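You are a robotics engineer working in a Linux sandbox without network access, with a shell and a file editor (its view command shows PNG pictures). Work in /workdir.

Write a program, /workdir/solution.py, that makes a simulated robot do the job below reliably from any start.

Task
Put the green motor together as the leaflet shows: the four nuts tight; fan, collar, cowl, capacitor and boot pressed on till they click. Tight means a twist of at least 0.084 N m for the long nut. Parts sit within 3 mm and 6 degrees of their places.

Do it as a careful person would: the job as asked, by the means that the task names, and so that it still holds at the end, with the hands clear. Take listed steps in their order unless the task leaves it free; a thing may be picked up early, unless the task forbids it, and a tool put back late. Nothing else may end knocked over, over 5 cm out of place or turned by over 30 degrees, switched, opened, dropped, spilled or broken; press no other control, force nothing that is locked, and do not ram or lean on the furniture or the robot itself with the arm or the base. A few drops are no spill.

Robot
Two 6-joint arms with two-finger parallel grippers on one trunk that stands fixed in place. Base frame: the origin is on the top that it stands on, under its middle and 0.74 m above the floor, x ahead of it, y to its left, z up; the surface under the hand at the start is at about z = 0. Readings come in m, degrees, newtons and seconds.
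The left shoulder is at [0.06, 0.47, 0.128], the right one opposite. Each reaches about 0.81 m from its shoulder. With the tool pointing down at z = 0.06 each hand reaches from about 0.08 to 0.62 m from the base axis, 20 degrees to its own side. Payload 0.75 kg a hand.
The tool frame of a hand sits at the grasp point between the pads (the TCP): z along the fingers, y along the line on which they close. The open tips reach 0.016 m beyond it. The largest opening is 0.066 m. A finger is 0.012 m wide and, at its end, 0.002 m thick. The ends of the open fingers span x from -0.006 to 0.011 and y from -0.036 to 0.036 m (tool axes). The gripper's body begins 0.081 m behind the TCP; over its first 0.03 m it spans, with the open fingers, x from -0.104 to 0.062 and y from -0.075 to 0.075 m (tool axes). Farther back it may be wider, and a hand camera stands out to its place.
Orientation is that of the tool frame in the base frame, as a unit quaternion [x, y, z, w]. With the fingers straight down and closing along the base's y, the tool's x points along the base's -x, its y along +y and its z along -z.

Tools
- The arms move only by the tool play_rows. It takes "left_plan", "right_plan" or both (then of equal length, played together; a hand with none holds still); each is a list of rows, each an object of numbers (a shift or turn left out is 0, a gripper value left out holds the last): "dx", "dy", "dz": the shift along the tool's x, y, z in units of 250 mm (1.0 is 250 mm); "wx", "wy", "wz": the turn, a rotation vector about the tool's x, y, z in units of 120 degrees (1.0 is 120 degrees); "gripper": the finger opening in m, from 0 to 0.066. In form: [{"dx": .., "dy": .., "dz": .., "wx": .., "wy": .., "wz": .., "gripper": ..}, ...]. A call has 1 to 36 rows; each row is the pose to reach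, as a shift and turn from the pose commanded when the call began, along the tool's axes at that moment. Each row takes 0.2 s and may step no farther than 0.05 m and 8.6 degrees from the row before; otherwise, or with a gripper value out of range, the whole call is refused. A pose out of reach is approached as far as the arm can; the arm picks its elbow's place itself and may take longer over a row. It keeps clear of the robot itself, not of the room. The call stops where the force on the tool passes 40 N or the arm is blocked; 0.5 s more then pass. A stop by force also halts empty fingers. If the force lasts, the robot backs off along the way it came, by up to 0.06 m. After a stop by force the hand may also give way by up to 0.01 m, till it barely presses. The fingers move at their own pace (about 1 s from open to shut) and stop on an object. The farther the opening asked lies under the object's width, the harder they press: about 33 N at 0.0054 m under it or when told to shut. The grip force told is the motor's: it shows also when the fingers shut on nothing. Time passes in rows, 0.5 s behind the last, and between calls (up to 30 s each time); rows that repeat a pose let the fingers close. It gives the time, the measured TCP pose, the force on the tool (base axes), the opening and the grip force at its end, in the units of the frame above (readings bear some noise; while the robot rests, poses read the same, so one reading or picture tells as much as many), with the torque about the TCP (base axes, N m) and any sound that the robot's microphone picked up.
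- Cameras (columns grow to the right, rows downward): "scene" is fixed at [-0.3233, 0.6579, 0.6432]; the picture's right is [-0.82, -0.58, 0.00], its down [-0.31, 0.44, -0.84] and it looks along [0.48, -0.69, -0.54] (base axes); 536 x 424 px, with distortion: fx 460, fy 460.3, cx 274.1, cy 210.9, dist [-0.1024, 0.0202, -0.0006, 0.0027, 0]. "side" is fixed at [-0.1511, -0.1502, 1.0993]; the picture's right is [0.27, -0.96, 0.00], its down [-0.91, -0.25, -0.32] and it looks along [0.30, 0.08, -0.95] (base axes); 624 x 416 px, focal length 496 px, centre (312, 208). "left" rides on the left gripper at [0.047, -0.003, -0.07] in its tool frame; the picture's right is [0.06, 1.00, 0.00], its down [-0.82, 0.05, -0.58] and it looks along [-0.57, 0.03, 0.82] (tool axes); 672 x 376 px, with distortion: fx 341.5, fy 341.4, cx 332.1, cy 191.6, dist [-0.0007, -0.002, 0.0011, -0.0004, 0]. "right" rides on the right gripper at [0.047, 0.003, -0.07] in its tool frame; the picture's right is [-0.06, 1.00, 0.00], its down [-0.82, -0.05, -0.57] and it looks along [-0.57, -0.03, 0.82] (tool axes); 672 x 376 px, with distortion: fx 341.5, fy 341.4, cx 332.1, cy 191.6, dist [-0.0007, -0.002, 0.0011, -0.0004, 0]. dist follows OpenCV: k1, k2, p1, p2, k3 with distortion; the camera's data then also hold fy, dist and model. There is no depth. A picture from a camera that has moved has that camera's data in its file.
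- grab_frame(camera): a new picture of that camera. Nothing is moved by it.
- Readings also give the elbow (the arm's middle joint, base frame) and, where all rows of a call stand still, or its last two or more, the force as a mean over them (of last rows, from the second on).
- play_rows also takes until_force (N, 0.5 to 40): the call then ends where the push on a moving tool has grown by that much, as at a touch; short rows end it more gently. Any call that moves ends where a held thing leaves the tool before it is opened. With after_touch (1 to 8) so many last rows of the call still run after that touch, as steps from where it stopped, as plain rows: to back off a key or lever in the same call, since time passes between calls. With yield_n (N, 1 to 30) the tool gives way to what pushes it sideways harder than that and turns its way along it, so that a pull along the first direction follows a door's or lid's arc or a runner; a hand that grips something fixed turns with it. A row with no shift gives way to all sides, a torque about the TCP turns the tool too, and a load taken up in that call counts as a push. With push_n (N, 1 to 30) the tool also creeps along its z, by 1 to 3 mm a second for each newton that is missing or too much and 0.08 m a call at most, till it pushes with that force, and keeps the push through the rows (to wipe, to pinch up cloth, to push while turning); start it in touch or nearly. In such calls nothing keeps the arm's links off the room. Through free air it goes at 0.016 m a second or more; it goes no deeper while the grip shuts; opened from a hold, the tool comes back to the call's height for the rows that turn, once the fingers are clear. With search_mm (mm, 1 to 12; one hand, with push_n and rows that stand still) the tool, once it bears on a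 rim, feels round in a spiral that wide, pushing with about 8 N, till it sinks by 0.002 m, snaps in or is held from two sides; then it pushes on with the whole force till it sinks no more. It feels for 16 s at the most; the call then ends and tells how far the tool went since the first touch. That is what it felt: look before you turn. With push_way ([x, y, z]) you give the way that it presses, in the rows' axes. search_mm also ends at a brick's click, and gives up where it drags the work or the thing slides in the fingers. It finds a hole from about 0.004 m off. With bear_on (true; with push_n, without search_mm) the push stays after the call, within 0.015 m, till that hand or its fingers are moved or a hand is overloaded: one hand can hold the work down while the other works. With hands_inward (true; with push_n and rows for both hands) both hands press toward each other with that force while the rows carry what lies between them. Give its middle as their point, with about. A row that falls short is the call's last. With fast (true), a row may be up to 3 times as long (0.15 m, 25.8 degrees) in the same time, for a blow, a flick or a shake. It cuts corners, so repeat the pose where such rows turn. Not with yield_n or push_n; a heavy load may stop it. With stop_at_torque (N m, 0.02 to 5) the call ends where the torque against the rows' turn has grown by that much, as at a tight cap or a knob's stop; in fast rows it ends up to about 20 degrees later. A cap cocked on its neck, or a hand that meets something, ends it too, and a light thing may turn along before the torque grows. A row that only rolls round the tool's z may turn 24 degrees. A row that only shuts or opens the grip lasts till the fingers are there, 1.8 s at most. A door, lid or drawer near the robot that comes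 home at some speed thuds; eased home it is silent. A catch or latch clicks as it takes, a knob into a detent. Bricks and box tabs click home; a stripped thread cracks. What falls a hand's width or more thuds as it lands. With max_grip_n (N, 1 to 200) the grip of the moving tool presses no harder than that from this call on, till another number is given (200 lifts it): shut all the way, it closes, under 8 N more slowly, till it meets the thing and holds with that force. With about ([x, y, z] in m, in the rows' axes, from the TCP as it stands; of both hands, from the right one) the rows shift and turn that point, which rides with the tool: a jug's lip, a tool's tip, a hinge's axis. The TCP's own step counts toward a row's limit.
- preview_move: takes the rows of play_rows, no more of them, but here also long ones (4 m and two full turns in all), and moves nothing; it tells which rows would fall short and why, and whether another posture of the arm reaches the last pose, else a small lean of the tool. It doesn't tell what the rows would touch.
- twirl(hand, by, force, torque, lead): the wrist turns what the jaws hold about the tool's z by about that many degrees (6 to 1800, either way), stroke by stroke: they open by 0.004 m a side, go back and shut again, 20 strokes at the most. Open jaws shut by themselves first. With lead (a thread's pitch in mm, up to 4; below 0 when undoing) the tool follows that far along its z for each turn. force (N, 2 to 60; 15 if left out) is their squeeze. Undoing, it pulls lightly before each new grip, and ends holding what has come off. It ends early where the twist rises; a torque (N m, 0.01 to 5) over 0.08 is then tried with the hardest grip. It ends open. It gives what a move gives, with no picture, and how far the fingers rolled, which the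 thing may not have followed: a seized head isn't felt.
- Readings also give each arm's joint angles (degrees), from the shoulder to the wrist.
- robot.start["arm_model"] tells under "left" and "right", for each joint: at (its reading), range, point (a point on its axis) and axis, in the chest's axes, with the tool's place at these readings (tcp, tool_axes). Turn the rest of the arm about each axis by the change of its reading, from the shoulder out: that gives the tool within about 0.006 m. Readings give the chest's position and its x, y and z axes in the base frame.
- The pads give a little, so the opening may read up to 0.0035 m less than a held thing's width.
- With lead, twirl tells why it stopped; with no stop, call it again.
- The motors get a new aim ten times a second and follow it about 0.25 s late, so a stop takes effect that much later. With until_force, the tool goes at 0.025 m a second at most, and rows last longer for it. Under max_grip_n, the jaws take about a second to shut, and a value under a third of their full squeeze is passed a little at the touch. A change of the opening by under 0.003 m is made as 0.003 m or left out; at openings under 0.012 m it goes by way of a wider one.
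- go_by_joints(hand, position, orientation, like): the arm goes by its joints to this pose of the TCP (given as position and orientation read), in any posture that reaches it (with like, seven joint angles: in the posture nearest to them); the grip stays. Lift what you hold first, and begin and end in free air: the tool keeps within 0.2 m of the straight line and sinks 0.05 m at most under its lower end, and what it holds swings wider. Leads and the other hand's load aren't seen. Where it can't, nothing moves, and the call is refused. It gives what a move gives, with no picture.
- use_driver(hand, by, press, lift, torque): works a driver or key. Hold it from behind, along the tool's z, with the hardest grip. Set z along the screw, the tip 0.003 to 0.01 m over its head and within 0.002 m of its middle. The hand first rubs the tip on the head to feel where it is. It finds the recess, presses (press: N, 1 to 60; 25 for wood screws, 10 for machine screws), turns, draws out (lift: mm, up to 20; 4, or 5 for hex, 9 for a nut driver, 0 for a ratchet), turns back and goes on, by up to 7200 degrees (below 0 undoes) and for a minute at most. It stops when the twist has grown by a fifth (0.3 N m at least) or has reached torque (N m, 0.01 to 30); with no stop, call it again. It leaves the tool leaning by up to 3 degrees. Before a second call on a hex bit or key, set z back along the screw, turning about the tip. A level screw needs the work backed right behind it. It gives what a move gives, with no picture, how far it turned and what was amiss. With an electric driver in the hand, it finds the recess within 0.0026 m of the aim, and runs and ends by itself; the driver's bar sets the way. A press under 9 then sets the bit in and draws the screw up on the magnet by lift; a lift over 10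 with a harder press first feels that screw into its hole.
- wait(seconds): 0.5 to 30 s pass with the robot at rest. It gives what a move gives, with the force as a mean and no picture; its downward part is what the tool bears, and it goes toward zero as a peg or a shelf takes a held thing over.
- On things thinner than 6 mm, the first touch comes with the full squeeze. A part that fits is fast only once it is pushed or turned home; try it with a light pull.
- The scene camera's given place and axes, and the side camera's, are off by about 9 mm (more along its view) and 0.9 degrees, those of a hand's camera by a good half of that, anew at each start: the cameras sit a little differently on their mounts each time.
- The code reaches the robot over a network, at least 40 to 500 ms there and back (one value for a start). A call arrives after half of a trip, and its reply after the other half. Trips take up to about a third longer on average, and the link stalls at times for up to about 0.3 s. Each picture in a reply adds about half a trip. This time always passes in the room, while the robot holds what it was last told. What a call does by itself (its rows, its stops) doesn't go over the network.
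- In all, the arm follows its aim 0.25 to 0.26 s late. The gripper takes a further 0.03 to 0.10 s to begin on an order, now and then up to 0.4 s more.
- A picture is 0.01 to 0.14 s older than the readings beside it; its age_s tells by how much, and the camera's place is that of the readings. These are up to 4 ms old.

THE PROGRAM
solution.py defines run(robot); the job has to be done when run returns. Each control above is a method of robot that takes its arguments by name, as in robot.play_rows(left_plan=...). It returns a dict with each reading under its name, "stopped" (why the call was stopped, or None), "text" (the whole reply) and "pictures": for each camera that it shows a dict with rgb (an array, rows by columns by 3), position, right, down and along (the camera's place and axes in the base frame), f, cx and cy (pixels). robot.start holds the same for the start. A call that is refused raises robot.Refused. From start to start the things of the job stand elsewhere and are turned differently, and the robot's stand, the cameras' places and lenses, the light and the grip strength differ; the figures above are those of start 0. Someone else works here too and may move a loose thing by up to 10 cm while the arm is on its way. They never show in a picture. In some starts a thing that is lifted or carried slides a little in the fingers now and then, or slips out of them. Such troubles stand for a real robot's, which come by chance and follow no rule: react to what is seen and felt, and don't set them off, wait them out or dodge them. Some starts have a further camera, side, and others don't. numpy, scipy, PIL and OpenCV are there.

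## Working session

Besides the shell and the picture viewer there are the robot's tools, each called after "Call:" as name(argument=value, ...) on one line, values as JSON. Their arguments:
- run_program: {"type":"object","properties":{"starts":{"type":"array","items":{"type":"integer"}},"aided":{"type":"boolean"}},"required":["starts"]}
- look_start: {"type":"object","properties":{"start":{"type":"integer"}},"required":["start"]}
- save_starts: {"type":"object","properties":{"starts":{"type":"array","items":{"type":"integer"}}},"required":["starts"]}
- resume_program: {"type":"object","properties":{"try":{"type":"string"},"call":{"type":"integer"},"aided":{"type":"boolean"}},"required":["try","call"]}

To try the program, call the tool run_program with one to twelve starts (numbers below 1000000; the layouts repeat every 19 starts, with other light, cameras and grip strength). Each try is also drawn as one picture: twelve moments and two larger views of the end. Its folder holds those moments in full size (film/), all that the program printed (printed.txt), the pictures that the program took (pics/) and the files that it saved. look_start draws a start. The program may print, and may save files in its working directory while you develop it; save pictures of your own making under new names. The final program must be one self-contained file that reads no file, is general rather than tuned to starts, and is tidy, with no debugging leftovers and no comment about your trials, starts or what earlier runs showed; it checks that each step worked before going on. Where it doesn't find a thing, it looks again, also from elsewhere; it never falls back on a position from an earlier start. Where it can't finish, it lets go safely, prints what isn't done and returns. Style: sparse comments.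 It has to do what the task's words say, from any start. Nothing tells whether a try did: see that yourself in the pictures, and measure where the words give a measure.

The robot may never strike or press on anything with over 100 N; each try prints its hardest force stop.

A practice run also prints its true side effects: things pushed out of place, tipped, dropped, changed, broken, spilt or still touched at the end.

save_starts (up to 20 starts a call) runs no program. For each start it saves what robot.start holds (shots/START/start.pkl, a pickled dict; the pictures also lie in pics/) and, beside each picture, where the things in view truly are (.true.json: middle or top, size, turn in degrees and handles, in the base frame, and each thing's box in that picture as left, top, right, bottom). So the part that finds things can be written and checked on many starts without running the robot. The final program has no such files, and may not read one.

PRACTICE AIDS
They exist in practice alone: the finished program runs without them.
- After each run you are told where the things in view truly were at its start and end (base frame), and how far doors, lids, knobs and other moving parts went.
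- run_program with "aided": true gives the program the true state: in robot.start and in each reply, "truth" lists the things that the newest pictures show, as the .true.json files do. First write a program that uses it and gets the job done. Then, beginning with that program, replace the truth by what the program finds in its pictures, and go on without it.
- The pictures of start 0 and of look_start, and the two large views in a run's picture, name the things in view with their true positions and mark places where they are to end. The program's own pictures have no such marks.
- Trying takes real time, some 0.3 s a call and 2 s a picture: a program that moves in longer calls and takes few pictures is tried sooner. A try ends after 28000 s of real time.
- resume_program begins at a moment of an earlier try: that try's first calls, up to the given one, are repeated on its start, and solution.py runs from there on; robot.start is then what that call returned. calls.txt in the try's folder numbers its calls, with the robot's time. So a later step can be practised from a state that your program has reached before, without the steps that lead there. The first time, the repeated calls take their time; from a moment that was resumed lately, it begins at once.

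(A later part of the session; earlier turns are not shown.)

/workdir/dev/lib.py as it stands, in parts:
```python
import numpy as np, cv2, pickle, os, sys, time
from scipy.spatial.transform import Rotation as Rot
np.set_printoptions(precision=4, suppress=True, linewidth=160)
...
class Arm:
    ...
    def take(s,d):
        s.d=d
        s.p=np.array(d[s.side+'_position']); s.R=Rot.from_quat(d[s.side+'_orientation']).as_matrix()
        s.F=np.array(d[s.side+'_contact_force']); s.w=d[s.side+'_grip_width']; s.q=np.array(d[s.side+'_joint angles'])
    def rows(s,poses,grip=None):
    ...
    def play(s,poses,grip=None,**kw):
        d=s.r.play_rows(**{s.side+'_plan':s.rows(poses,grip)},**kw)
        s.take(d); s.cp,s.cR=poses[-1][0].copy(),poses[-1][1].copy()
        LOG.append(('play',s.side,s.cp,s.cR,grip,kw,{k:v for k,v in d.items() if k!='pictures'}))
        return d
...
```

View /workdir/v/a.png

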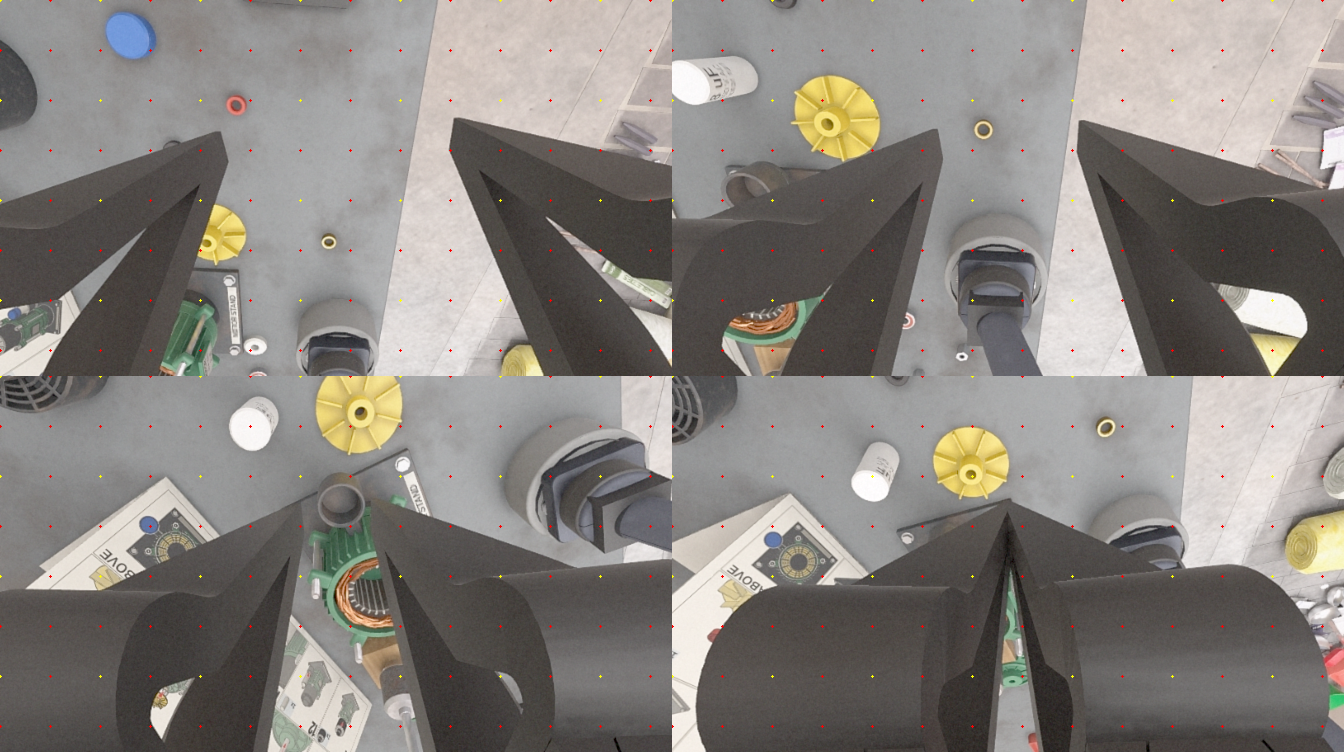

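```bash
cd /workdir; mkdir -p src; cat > src/a_base.py <<'E'
"""Puts the green motor together with two arms and their hand cameras.

Lengths are in mm and angles in degrees; poses are 4 x 4 matrices in the base frame.
"""
import itertools

import cv2
import numpy as np
from scipy.spatial.transform import Rotation

cv2.setNumThreads(1)
norm = np.linalg.norm
UP = np.array([0.0, 0.0, 1.0])
SIDES = ("left", "right")


class Trouble(Exception):
    """A step that could not be done."""


# ---------------------------------------------------------------- geometry

def unit(v):
    v = np.asarray(v, float)
    return v / np.maximum(norm(v, axis=-1, keepdims=True), 1e-12)


def turn(vector):
    return cv2.Rodrigues(np.radians(np.asarray(vector, float)))[0]


def turn_of(matrix):
    return np.degrees(Rotation.from_matrix(matrix).as_rotvec())


def rx(angle):
    c, s = np.cos(np.radians(angle)), np.sin(np.radians(angle))
    return np.array([[1, 0, 0], [0, c, -s], [0, s, c]])


def ry(angle):
    c, s = np.cos(np.radians(angle)), np.sin(np.radians(angle))
    return np.array([[c, 0, s], [0, 1, 0], [-s, 0, c]])


def rz(angle):
    c, s = np.cos(np.radians(angle)), np.sin(np.radians(angle))
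    return np.array([[c, -s, 0], [s, c, 0], [0, 0, 1]])


def pose(place=(0, 0, 0), axes=None):
    matrix = np.eye(4)
    matrix[:3, 3] = place
    if axes is not None:
        matrix[:3, :3] = axes
    return matrix


def inverse(matrix):
    return pose(-matrix[:3, :3].T @ matrix[:3, 3], matrix[:3, :3].T)


def carry(matrix, points):
    return np.asarray(points, float) @ matrix[:3, :3].T + matrix[:3, 3]


def shifted(matrix, by):
    return pose(matrix[:3, 3] + by, matrix[:3, :3])


def nudged(matrix, step):
    """The pose after a shift and a turn, both in its own axes."""
    return matrix @ pose(step[:3], turn(step[3:]))


def step_between(start, end):
    relative = inverse(start) @ end
    return np.r_[relative[:3, 3], turn_of(relative[:3, :3])]


def cross_matrix(v):
    return np.array([[0, -v[2], v[1]], [v[2], 0, -v[0]], [-v[1], v[0], 0]])


def transfer(matrix):
    """Maps a small step in a frame's axes to the same motion in its parent's axes."""
    axes = matrix[:3, :3]
    out = np.zeros((6, 6))
    out[:3, :3] = out[3:, 3:] = axes
    out[:3, 3:] = np.radians(cross_matrix(matrix[:3, 3]) @ axes)
    return out


def heading(v):
    return np.degrees(np.arctan2(v[1], v[0]))


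def wrap(angle, period=360.0):
    return (angle + period / 2) % period - period / 2


def lean_of(matrix):
    return np.degrees(np.arccos(np.clip(matrix[2, 2], -1, 1)))


def around(radius, angles, z=0.0):
    a = np.radians(np.asarray(angles, float))
    return np.stack([radius * np.cos(a), radius * np.sin(a), z + 0 * a], -1)


# ---------------------------------------------------------------- kinematics

UPPER_ARM = np.array([59.55, 0.0, 300.0])
FOREARM = 300.0
HAND = 199.7
LIMITS = np.array([[-175, 175], [-104, 70], [2, 178], [-175, 175], [-105, 126], [-175, 175.0]])
TOOL_AXES = np.array([[0.0, 0, 1], [0, 1, 0], [-1, 0, 0]])
DOWN = np.diag([-1.0, 1.0, -1.0])


class Chain:
    """The joints of one arm."""

    def __init__(self, shoulder, mirrored):
        self.shoulder = np.asarray(shoulder, float)
        self.sign = -1.0 if mirrored else 1.0

    def frames(self, q):
        m = self.sign
        waist = rz(m * q[0])
        elbow = self.shoulder + waist @ ry(q[1]) @ UPPER_ARM
        forearm = waist @ ry(q[1] + q[2] - 90)
        wrist = elbow + FOREARM * forearm[:, 0]
        hand = forearm @ rx(m * q[3]) @ ry(q[4])
        tool = pose(wrist + HAND * hand[:, 0], hand @ rx(m * q[5]) @ TOOL_AXES)
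        points = np.array([self.shoulder, self.shoulder, elbow, wrist, wrist, wrist])
        axes = np.array([m * UP, waist[:, 1], waist[:, 1], m * forearm[:, 0], hand[:, 1], m * hand[:, 0]])
        return tool, points, axes

    def tool(self, q):
        return self.frames(q)[0]

    def jacobian(self, q):
        """Shift and turn of the tool, in base axes, for one degree of each joint."""
        tool, points, axes = self.frames(q)
        return np.hstack([np.radians(np.cross(axes, tool[:3, 3] - points)), axes]).T

    def joints(self, tool):
        """Elbow-up joint angles for a pose; beyond its reach the arm is just stretched."""
        wrist = tool[:3, 3] - HAND * tool[:3, 2] - self.shoulder
        upper = norm(UPPER_ARM)
        span = np.clip(norm(wrist), 20.0, upper + FOREARM - 1e-6)
        rise = np.degrees(np.arctan2(wrist[2], norm(wrist[:2])))
        a = np.degrees(np.arccos((upper ** 2 + span ** 2 - FOREARM ** 2) / (2 * upper * span)))
        b = np.degrees(np.arccos((FOREARM ** 2 + span ** 2 - upper ** 2) / (2 * FOREARM * span)))
        waist = heading(wrist)
        lift = 90 - rise - a - heading(UPPER_ARM[[2, 0]])
        rest = (rz(waist) @ ry(b - rise)).T @ tool[:3, :3] @ TOOL_AXES.T
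        bend = np.degrees(np.arccos(np.clip(rest[0, 0], -1, 1)))
        twist = heading([-rest[2, 0], rest[1, 0]])
        roll = heading([rest[0, 2], rest[0, 1]])
        m = self.sign
        return np.array([m * waist, lift, b - rise - lift + 90, m * twist, bend, m * roll])
E
cat > src/b_shapes.py <<'E'


# ---------------------------------------------------------------- shapes

class Lathe:
    """A turned solid. The profile runs from below outward, up and back inward.

    Corners that carry a third value show as a line even where they are no outline.
    """

    def __init__(self, *profile, at=(0, 0), seen=True):
        self.at = np.array([at[0], at[1], 0.0])
        self.corners = np.array([p[:2] for p in profile], float)
        self.sharp = np.array([len(p) > 2 for p in profile])
        self.runs = np.roll(self.corners, -1, 0) - self.corners
        self.normals = unit(self.runs[:, ::-1] * [1, -1])
        self.seen = seen

    def lines(self, eye, gap):
        """Points, tangents and outward directions of what the eye would see as lines."""
        eye = eye - self.at
        found = []
        for i, (r, z) in enumerate(self.corners):
            before, after = self.normals[i - 1], self.normals[i]
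            if r > 0:
                angles = np.linspace(0, 360, int(np.clip(2 * np.pi * r / gap, 14, 90)), endpoint=False)
                out = around(1, angles)
                facing = [n[0] * (out @ eye - r) + n[1] * (eye[2] - z) > 0 for n in (before, after)]
                keep = facing[0] | facing[1] if self.sharp[i] else facing[0] ^ facing[1]
                middle = unit(before + after)
                found.append([(r * out + z * UP)[keep], around(1, angles + 90)[keep],
                              (middle[0] * out + middle[1] * UP)[keep]])
            length = norm(self.runs[i])
            if after[0] > 0.2 and length > 1.2 * gap:
                cosine = (r - after[1] * (eye[2] - z) / after[0]) / max(norm(eye[:2]), 1e-6)
                if abs(cosine) < 1:
                    count = int(min(length / gap, 24))
                    along = self.corners[i] + np.outer((np.arange(count) + 0.5) / count, self.runs[i])
                    for way in (-1, 1):
                        out = around(1, heading(eye) + way * np.degrees(np.arccos(cosine)))
                        basis = np.array([out, UP])
                        found.append([along @ basis, np.tile(unit(self.runs[i]) @ basis, (count, 1)),
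                                      np.tile(after @ basis, (count, 1))])
        points, tangents, outward = (np.vstack(column) for column in zip(*found))
        return points + self.at, tangents, outward

    def hides(self, points, eye):
        p, d = (points - self.at)[:, None], (eye - points)[:, None]
        (r, z), (dr, dz) = self.corners.T, self.runs.T
        dz = np.where(dz == 0, 1e-3, dz)
        u, v = (p[..., 2] - z) / dz, d[..., 2] / dz
        r0, r1 = r + u * dr, v * dr
        a = (d[..., :2] ** 2).sum(-1) - r1 ** 2
        b = (d[..., :2] * p[..., :2]).sum(-1) - r0 * r1
        square = b * b - a * ((p[..., :2] ** 2).sum(-1) - r0 ** 2)
        hit = np.zeros(square.shape, bool)
        for way in (-1, 1):
            t = (way * np.sqrt(np.abs(square)) - b) / np.where(a == 0, 1e-9, a)
            hit |= (square > 0) & (t > 0) & (t < 1) & (np.abs(u + t * v - 0.5) <= 0.5)
        return hit.any(1)


class Block:
    """A convex solid, given by its corners."""

    def __init__(self, corners, seen=True):
        hull = ConvexHull(np.asarray(corners, float))
        self.planes = hull.equations
        self.edges = []
        for i, neighbours in enumerate(hull.neighbors):
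            for k, j in enumerate(neighbours):
                if j > i and self.planes[i, :3] @ self.planes[j, :3] < 0.999:
                    ends = hull.points[np.delete(hull.simplices[i], k)]
                    self.edges.append((ends, self.planes[[i, j]]))
        self.seen = seen

    def lines(self, eye, gap):
        found = [[np.zeros((0, 3))] * 3]
        for (start, end), planes in self.edges:
            if (planes[:, :3] @ eye + planes[:, 3] > 0).any():
                count = int(min(norm(end - start) / gap, 24))
                share = (np.arange(count) + 1) / (count + 1)
                found.append([start + np.outer(share, end - start), np.tile(unit(end - start), (count, 1)),
                              np.tile(unit(planes[:, :3].sum(0)), (count, 1))])
        return tuple(np.vstack(column) for column in zip(*found))

    def hides(self, points, eye):
        height = points @ self.planes[:, :3].T + self.planes[:, 3]
        slope = (eye - points) @ self.planes[:, :3].T
        t = -height / np.where(slope == 0, 1e-9, slope)
        return np.where(slope < 0, t, 0).max(1).clip(0) < np.where(slope >= 0, t, 1).min(1).clip(None, 1)


def prism(corners, low, high, seen=True):
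    return Block([(x, y, z) for x, y, *_ in corners for z in (low, high)], seen)


def box(half_x, half_y, low, high, seen=True):
    return prism([(a * half_x, b * half_y) for a in (-1, 1) for b in (-1, 1)], low, high, seen)


def outline(solids, eye, gap):
    """The lines of these solids that they do not hide themselves."""
    found = [s.lines(eye, gap) for s in solids if s.seen]
    points, tangents, outward = (np.vstack(column) for column in zip(*found))
    keep = ~hidden(solids, points + 0.15 * outward, eye)
    return points[keep], tangents[keep], outward[keep]


def hidden(solids, points, eye):
    out = np.zeros(len(points), bool)
    for solid in solids:
        out |= solid.hides(points, eye)
    return out
E
sed -i 's/^from scipy.spatial.transform import Rotation/from scipy.spatial import ConvexHull\nfrom scipy.spatial.transform import Rotation/' src/a_base.py
cat > src/d_view.py <<'E'


# ---------------------------------------------------------------- pictures

class View:
    """One picture with its lens. Points are given in the camera's own frame."""

    def __init__(self, picture):
        self.rgb = np.asarray(picture["rgb"])
        self.image = cv2.GaussianBlur(self.rgb.astype(np.float32), (0, 0), 0.7)
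        self.size = np.array(self.rgb.shape[1::-1])
        self.focal = np.array([picture["f"], picture.get("fy", picture["f"])], float)
        self.centre = np.array([picture["cx"], picture["cy"]], float)
        self.lens = np.array(picture.get("dist", [0] * 5), float)
        axes = np.array([picture["right"], picture["down"], picture["along"]], float).T
        self.told = pose(1000 * np.asarray(picture["position"]), Rotation.from_matrix(axes).as_matrix())
        self.camera = self.told
        self.screens = []

    def bend(self, flat):
        x, y = flat[..., 0], flat[..., 1]
        k1, k2, p1, p2, k3 = self.lens
        r = np.minimum(x * x + y * y, 2.0)
        gain = 1 + r * (k1 + r * (k2 + r * k3))
        return np.stack([x * gain + 2 * p1 * x * y + p2 * (r + 2 * x * x),
                         y * gain + p1 * (r + 2 * y * y) + 2 * p2 * x * y], -1)

    def project(self, points):
        return self.bend(points[..., :2] / np.maximum(points[..., 2:], 1e-3)) * self.focal + self.centre

    def pixels(self, points):
        """Where points of the base frame show."""
        return self.project(carry(inverse(self.camera), points))

    def rays(self, pixels):
        bent = (np.asarray(pixels, float) - self.centre) / self.focal
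        flat = bent
        for _ in range(6):
            flat = flat + bent - self.bend(flat)
        return unit(np.concatenate([flat, np.ones_like(flat[..., :1])], -1)) @ self.camera[:3, :3].T

    def on_level(self, pixels, z):
        rays, eye = self.rays(pixels), self.camera[:3, 3]
        return eye + rays * (z - eye[2]) / np.minimum(rays[..., 2:], -1e-3)

    def inside(self, pixels, margin=3):
        return ((pixels > margin) & (pixels < self.size - 1 - margin)).all(-1)

    def sample(self, pixels):
        grid = np.asarray(pixels, np.float32)
        grid = grid[None] if grid.ndim == 2 else grid
        values = cv2.remap(self.image, grid[..., 0], grid[..., 1], cv2.INTER_LINEAR, borderMode=cv2.BORDER_REPLICATE)
        return values.reshape(np.shape(pixels)[:-1] + (3,))

    def screened(self, points):
        """Which of these points of the camera's frame lie behind the fingers or what they hold."""
        out = np.zeros(len(points), bool)
        for solids, place in self.screens:
            back = inverse(place)
            out |= hidden(solids, carry(back, points), back[:3, 3])
        return out

    def edges(self, pixels, normals, reach):
        """Offsets along the normals at which the colour changes, and how strongly."""
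        steps = np.arange(-reach - 1.5, reach + 1.6, 0.5)
        line = pixels[:, None] + steps[None, :, None] * normals[:, None]
        beside = (normals[:, ::-1] * [1, -1])[:, None]
        profile = sum(self.sample(line + k * beside) for k in (-1, 0, 1)) / 3
        change = profile[:, 2:] - profile[:, :-2]
        grey = change.mean(-1)
        strength = np.sqrt(grey ** 2 + 2 * ((change - grey[..., None]) ** 2).sum(-1))
        low, mid, high = strength[:, :-2], strength[:, 1:-1], strength[:, 2:]
        peak = (mid > low) & (mid >= high) & (mid > 1.5)
        offsets = steps[2:-2] + 0.25 * (low - high) / np.minimum(low - 2 * mid + high, -1e-6)
        return np.where(peak, offsets, 0), np.where(peak, mid, 0)


class Fit:
    """A shape fitted to the edges of a picture.

    place is its pose in the camera's frame; spread is the covariance of a step in its own axes.
    """

    def __init__(self, view, solids, place, spread, reach=5.0, others=(), swell=0.25):
        self.view, self.solids, self.others = view, solids, others
        self.guess, self.place = place, place
        self.score, self.count, self.error = 0.0, 0, 9.0
        self.information, self.pull = np.zeros((6, 6)), np.zeros(6)
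        prior = np.zeros((7, 7))
        prior[:6, :6] = np.linalg.inv(spread + 1e-6 * np.eye(6))
        prior[6, 6] = swell ** -2
        self.swell = 0.0
        while self.settle(prior, reach) and reach > 1.6:
            reach = max(1.6, 0.6 * reach)

    def visible(self):
        view, eye = self.view, inverse(self.place)[:3, 3]
        points, tangents, outward = outline(self.solids, eye, 3.5 * norm(eye) / view.focal[0])
        seen = carry(self.place, points)
        pixels = view.project(seen)
        along = unit(view.project(carry(self.place, points + 0.1 * tangents)) - pixels)
        normals = along[:, ::-1] * [1, -1]
        side = ((view.project(carry(self.place, points + 0.1 * outward)) - pixels) * normals).sum(1)
        normals *= np.where(side < 0, -1, 1)[:, None]
        keep = view.inside(pixels) & (seen[:, 2] > 10) & ~view.screened(seen)
        for solids, place in self.others:
            back = inverse(place)
            keep &= ~hidden(solids, carry(back, points + 0.15 * outward), carry(back, eye))
        return points[keep], pixels[keep], normals[keep]

    def settle(self, prior, reach):
        points, pixels, normals = self.visible()
        self.points, self.normals, self.count = points, normals, len(points)
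        if self.count < 10:
            self.score = 0.0
            return False
        offsets, strength = self.view.edges(pixels, normals, reach + 1)
        merit = strength / (strength + 8)
        nudges = np.eye(6) * 0.05
        slopes = np.array([((self.view.project(carry(nudged(self.place, n), points)) - pixels) * normals).sum(1)
                           for n in nudges]).T / 0.05
        slopes = np.c_[slopes, np.ones(self.count)]
        start = np.r_[step_between(self.guess, self.place), 0]
        step = np.r_[np.zeros(6), self.swell]
        share = min(1.0, 40 / self.count) / 0.5 ** 2
        for width in reach * np.array([0.7, 0.6, 0.5, 0.45, 0.45]):
            miss = offsets - (slopes @ step)[:, None]
            likely = merit * np.exp(-0.5 * (miss / width) ** 2)
            best = np.arange(self.count), likely.argmax(1)
            weight = share * likely[best] / (likely[best] + 0.15)
            normal = slopes.T @ (weight[:, None] * slopes)
            pull = slopes.T @ (weight * offsets[best])
            step = np.linalg.solve(normal + prior, pull - prior @ start)
        self.miss = offsets[best] - slopes @ step
        self.found = pixels + offsets[best][:, None] * normals
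        self.hits = (np.abs(self.miss) < 0.9) & (strength[best] > 2.5)
        self.score = float(np.mean(np.where(self.hits, strength[best] / (strength[best] + 2), 0)))
        self.error = float(np.sqrt(np.average(self.miss ** 2, weights=weight + 1e-9)))
        self.place, self.swell = nudged(self.place, step[:6]), step[6]
        pull = pull - normal[:, :6] @ step[:6]
        gain = normal[:6, 6] / (normal[6, 6] + prior[6, 6])
        self.information = normal[:6, :6] - np.outer(gain, normal[6, :6])
        self.pull = pull[:6] - gain * pull[6]
        return True


def slide(view, solids, place, reach, others=()):
    """The pose, moved across the line of sight to where the shape's lines meet most edges."""
    probe = Fit.__new__(Fit)
    probe.view, probe.solids, probe.place, probe.others = view, solids, place, others
    points, pixels, normals = probe.visible()
    if len(points) < 10:
        return place
    offsets, strength = view.edges(pixels, normals, 1.4 * reach)
    bins = np.arange(-1.4 * reach, 1.4 * reach + 0.1, 0.5)
    merit = (strength / (strength + 8))[:, None] * np.exp(-0.5 * ((offsets[:, None] - bins[:, None]) / 1.0) ** 2)
    merit = merit.max(2)
    moves = np.mgrid[-reach:reach + 0.1:1.0, -reach:reach + 0.1:1.0].reshape(2, -1).T
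    index = np.clip(np.rint((moves @ normals.T - bins[0]) / 0.5).astype(int), 0, len(bins) - 1)
    total = merit[np.arange(len(points)), index].mean(1) * (1 - 0.05 * (moves ** 2).sum(1) / reach ** 2)
    depth = np.median(carry(place, points)[:, 2])
    return shifted(place, np.r_[moves[total.argmax()] * depth / view.focal, 0])
E
cat > dev/load.py <<'E'
import glob,os,pickle,json,sys
exec(compile(''.join(open(f).read() for f in sorted(glob.glob('/workdir/src/[a-y]_*.py'))),'src','exec'))
np.set_printoptions(precision=2, suppress=True, linewidth=200)
def reading(d,s): return pose(1000*np.array(d[s+'_position']),Rotation.from_quat(d[s+'_orientation']).as_matrix())
def draw(view,items,sc=3,pad=20,gamma=0.75,box=None):
    "items: (solids, place in camera frame) or Fit"
    P=[]
    for it in items:
        if isinstance(it,Fit): f=it
        else:
            f=Fit.__new__(Fit); f.view,f.solids,f.place,f.others=view,it[0],it[1],(); f.hits=None
        if getattr(f,'hits',None) is not None and len(f.hits)==len(f.points):
            px=view.project(carry(f.place,f.points)); P+=[(p,(0,255,0) if h else (0,0,255)) for p,h in zip(px,f.hits)]
        else: P+=[(p,(0,255,255)) for p in f.visible()[1]]
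    A=np.array([p for p,_ in P]) if P else np.array([[0,0],[671,375]])
    lo=np.maximum(A.min(0)-pad,0).astype(int); hi=np.minimum(A.max(0)+pad,view.size).astype(int)
    if box is not None: lo,hi=np.array(box[:2]),np.array(box[2:])
    if sc>20: sc=sc/(hi-lo).max()
    im=(255*(view.rgb[lo[1]:hi[1],lo[0]:hi[0],::-1]/255.)**gamma).astype(np.uint8); im=cv2.resize(im,None,fx=sc,fy=sc,interpolation=cv2.INTER_CUBIC)
    for p,c in P: cv2.circle(im,tuple(int(v) for v in ((p-lo+0.5)*sc-0.5)*16),16 if sc>1.5 else 10,c,-1,cv2.LINE_AA,4)
    return im[::-1,::-1].copy()
def tile(ims,cols,out='/workdir/v/a.png',labels=None):
    h=max(i.shape[0] for i in ims); w=max(i.shape[1] for i in ims)
    ims=[cv2.copyMakeBorder(i,0,h-i.shape[0],0,w-i.shape[1],0) for i in ims]
    for i,l in zip(ims,labels or []): cv2.putText(i,str(l),(3,13),0,0.45,(0,0,0),3); cv2.putText(i,str(l),(3,13),0,0.45,(0,255,255),1)
    while len(ims)%cols: ims.append(np.zeros_like(ims[0]))
    cv2.imwrite(out,np.vstack([np.hstack(ims[i:i+cols]) for i in range(0,len(ims),cols)]))
def oldviews(run):
    log=pickle.load(open(f'/workdir/runs/{run}/log.pkl','rb')); out={}; last=None
    for e in log:
        if e[0]=='play': last=e[-1]
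        if e[0]=='snap':
            v=View(e[3]['pictures'][e[1]]); v.side=e[1]; v.d=last; v.width=1000*last[e[1]+'_grip_width']; v.truth=e[3].get('truth'); out[e[2]]=v
    return out
E
cat > dev/fing.py <<'E'
exec(open('dev/load.py').read())
from scipy.optimize import least_squares
# nominal camera in the tool frame
def mount(side):
    s=1 if side=='right' else -1
    c=np.array([47,3*s,-70.]); along=unit(np.array([-0.5736,-0.0335*s,0.8185])); right=unit([-0.0595*s,0.9982,0]); right=unit(right-along*(right@along))
    return pose(c,np.array([right,np.cross(along,right),along]).T)
S=[]
for run in ('005_start0','005_start2','005_start7'):
    V=oldviews(run)
    for s in SIDES: S.append((run,s,[V[f'{s}_{k}'] for k in ('s0','s1','s2','s3','s4')]))
for st in range(19):
    d=pickle.load(open(f'shots/{st}/start.pkl','rb'))
    if st in (0,2,7): continue
    for s in SIDES:
        v=View(d['pictures'][s]); v.width=1000*d[s+'_grip_width']; S.append((st,s,[v]))
def contour(v):
    g=v.image.max(2); m=cv2.morphologyEx((g<np.percentile(g[330:370,:40],60)*1.0+38).astype(np.uint8),cv2.MORPH_OPEN,np.ones((3,3)))
    return m
# V0 near back, V1 near tip, V2 far tip, V3 far back ; y counted from the pad
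G=np.array([[12,14,-20],[5,0.5,16],[-5,0,16],[-11,1.5,-35.]])
def pts(G,w,T):
    out=[]
    for sg in (-1,1):
        for a,b,lo,hi,n in ((1,0,.08,.8,14),(1,2,.15,.85,8),(2,3,.06,.9,14)):
            t=np.linspace(lo,hi,n)[:,None]; P=G[a]+t*(G[b]-G[a]); Q=P+0.01*(G[b]-G[a])
            for X in (P,Q): X[:,1]=sg*(X[:,1]+w/2)
            out.append((carry(inverse(T),P),carry(inverse(T),Q),np.full(n,(1 if (a,b)==(1,0) else -1)*sg)))
    return [np.concatenate(x) for x in zip(*out)]
def meas(v,G,T,reach):
    P,Q,sg=pts(G,v.width,T); p=v.project(P); t=unit(v.project(Q)-p); n=t[:,::-1]*[1,-1]*sg[:,None]
    steps=np.arange(-reach-1,reach+1.1,0.5); prof=v.sample(p[:,None]+steps[None,:,None]*n[:,None]).mean(-1)
    d=(prof[:,2:]-prof[:,:-2])*(prof[:,:-2]<110)/(prof[:,:-2]+20); k=d[:,1:-1].argmax(1)+1; i=np.arange(len(p))
    d=prof[:,2:]-prof[:,:-2]
    for _ in range(2): k=np.clip(k+np.argmax([d[i,k-1],d[i,k],d[i,k+1]],0)-1,1,d.shape[1]-2)
    lo,mi,hi=d[i,k-1],d[i,k],d[i,k+1]; off=steps[1:-1][k]+np.clip(0.25*(lo-hi)/np.minimum(lo-2*mi+hi,-1e-6),-.5,.5)
    return p+off[:,None]*n,n,(mi>6)&v.inside(p)&(v.width>5)
off=np.zeros((len(S),3))
for i,(r,s,vs) in enumerate(S):
    for reach in (60,30,15):
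        q,n,ok=meas(vs[0],G,shifted(mount(s),off[i]),reach)
        off[i]=least_squares(lambda x:((vs[0].project(pts(G,66,shifted(mount(s),x))[0])-q)*n).sum(1)*ok,off[i],loss='cauchy',f_scale=3).x
for reach in (14,6,3):
    M=[[meas(v,G,shifted(mount(s),off[i]),reach) for v in vs] for i,(r,s,vs) in enumerate(S)]
    def res(x):
        g=x[:12].reshape(4,3); o=x[12:].reshape(-1,3); out=[]
        for i,(r,s,vs) in enumerate(S):
            for v,(q,n,ok) in zip(vs,M[i]): out.append(((v.project(pts(g,v.width,shifted(mount(s),o[i]))[0])-q)*n).sum(1)*ok)
        return np.r_[np.concatenate(out),o.mean(0)*10,g[0,2]+20,g[3,2]+35,(g[1,2]-g[2,2])*3]
    r=least_squares(res,np.r_[G.ravel(),off.ravel()],loss='cauchy',f_scale=0.7,max_nfev=12); G=r.x[:12].reshape(4,3); off=r.x[12:].reshape(-1,3)
    print(G,np.median(np.abs(r.fun[r.fun!=0])))
print(off[:6],off.std(0),np.abs(off).max(0))
ims=[]
for i,k in ((1,0),(2,2),(3,3),(4,1)):
    v=S[i][2][k]; im=(255*(v.rgb[:,:,::-1]/255.)**0.6).astype(np.uint8)
    for p in v.project(pts(G,v.width,shifted(mount(S[i][1]),off[i]))[0]): cv2.circle(im,(int(p[0]*16),int(p[1]*16)),16,(0,255,0),-1,cv2.LINE_AA,4)
    ims.append(im)
tile(ims,2)
E
time python3 dev/fing.py
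```

```text
[[ 12.11  16.   -19.31]
 [  5.85  -0.04  14.07]
 [ -4.39  -0.09  14.05]
 [-19.23   3.79 -34.46]] 0.3513112727808292
[[ 12.27  18.1  -19.93]
 [  6.01   0.01  15.28]
 [ -4.23  -0.2   14.82]
 [-22.36   4.93 -35.09]] 0.29714766169743734
[[ 12.81  11.97 -20.01]
 [  8.72  -0.02   3.2 ]
 [ -1.61  -0.18   2.89]
 [-15.52   3.76 -35.  ]] 0.3133758783716072
[[ -2.32   8.95  -5.52]
 [  1.09  -2.65  -8.37]
 [ -2.82   2.28  -8.95]
 [  0.77  -1.55 -16.63]
 [ -3.35  -5.29  -9.29]
 [ -4.61  -2.49 -15.19]] [4.45 3.2  5.92] [10.3   8.95 26.52]
real	1m5.284s
user	1m9.926s
sys	0m0.540s
```

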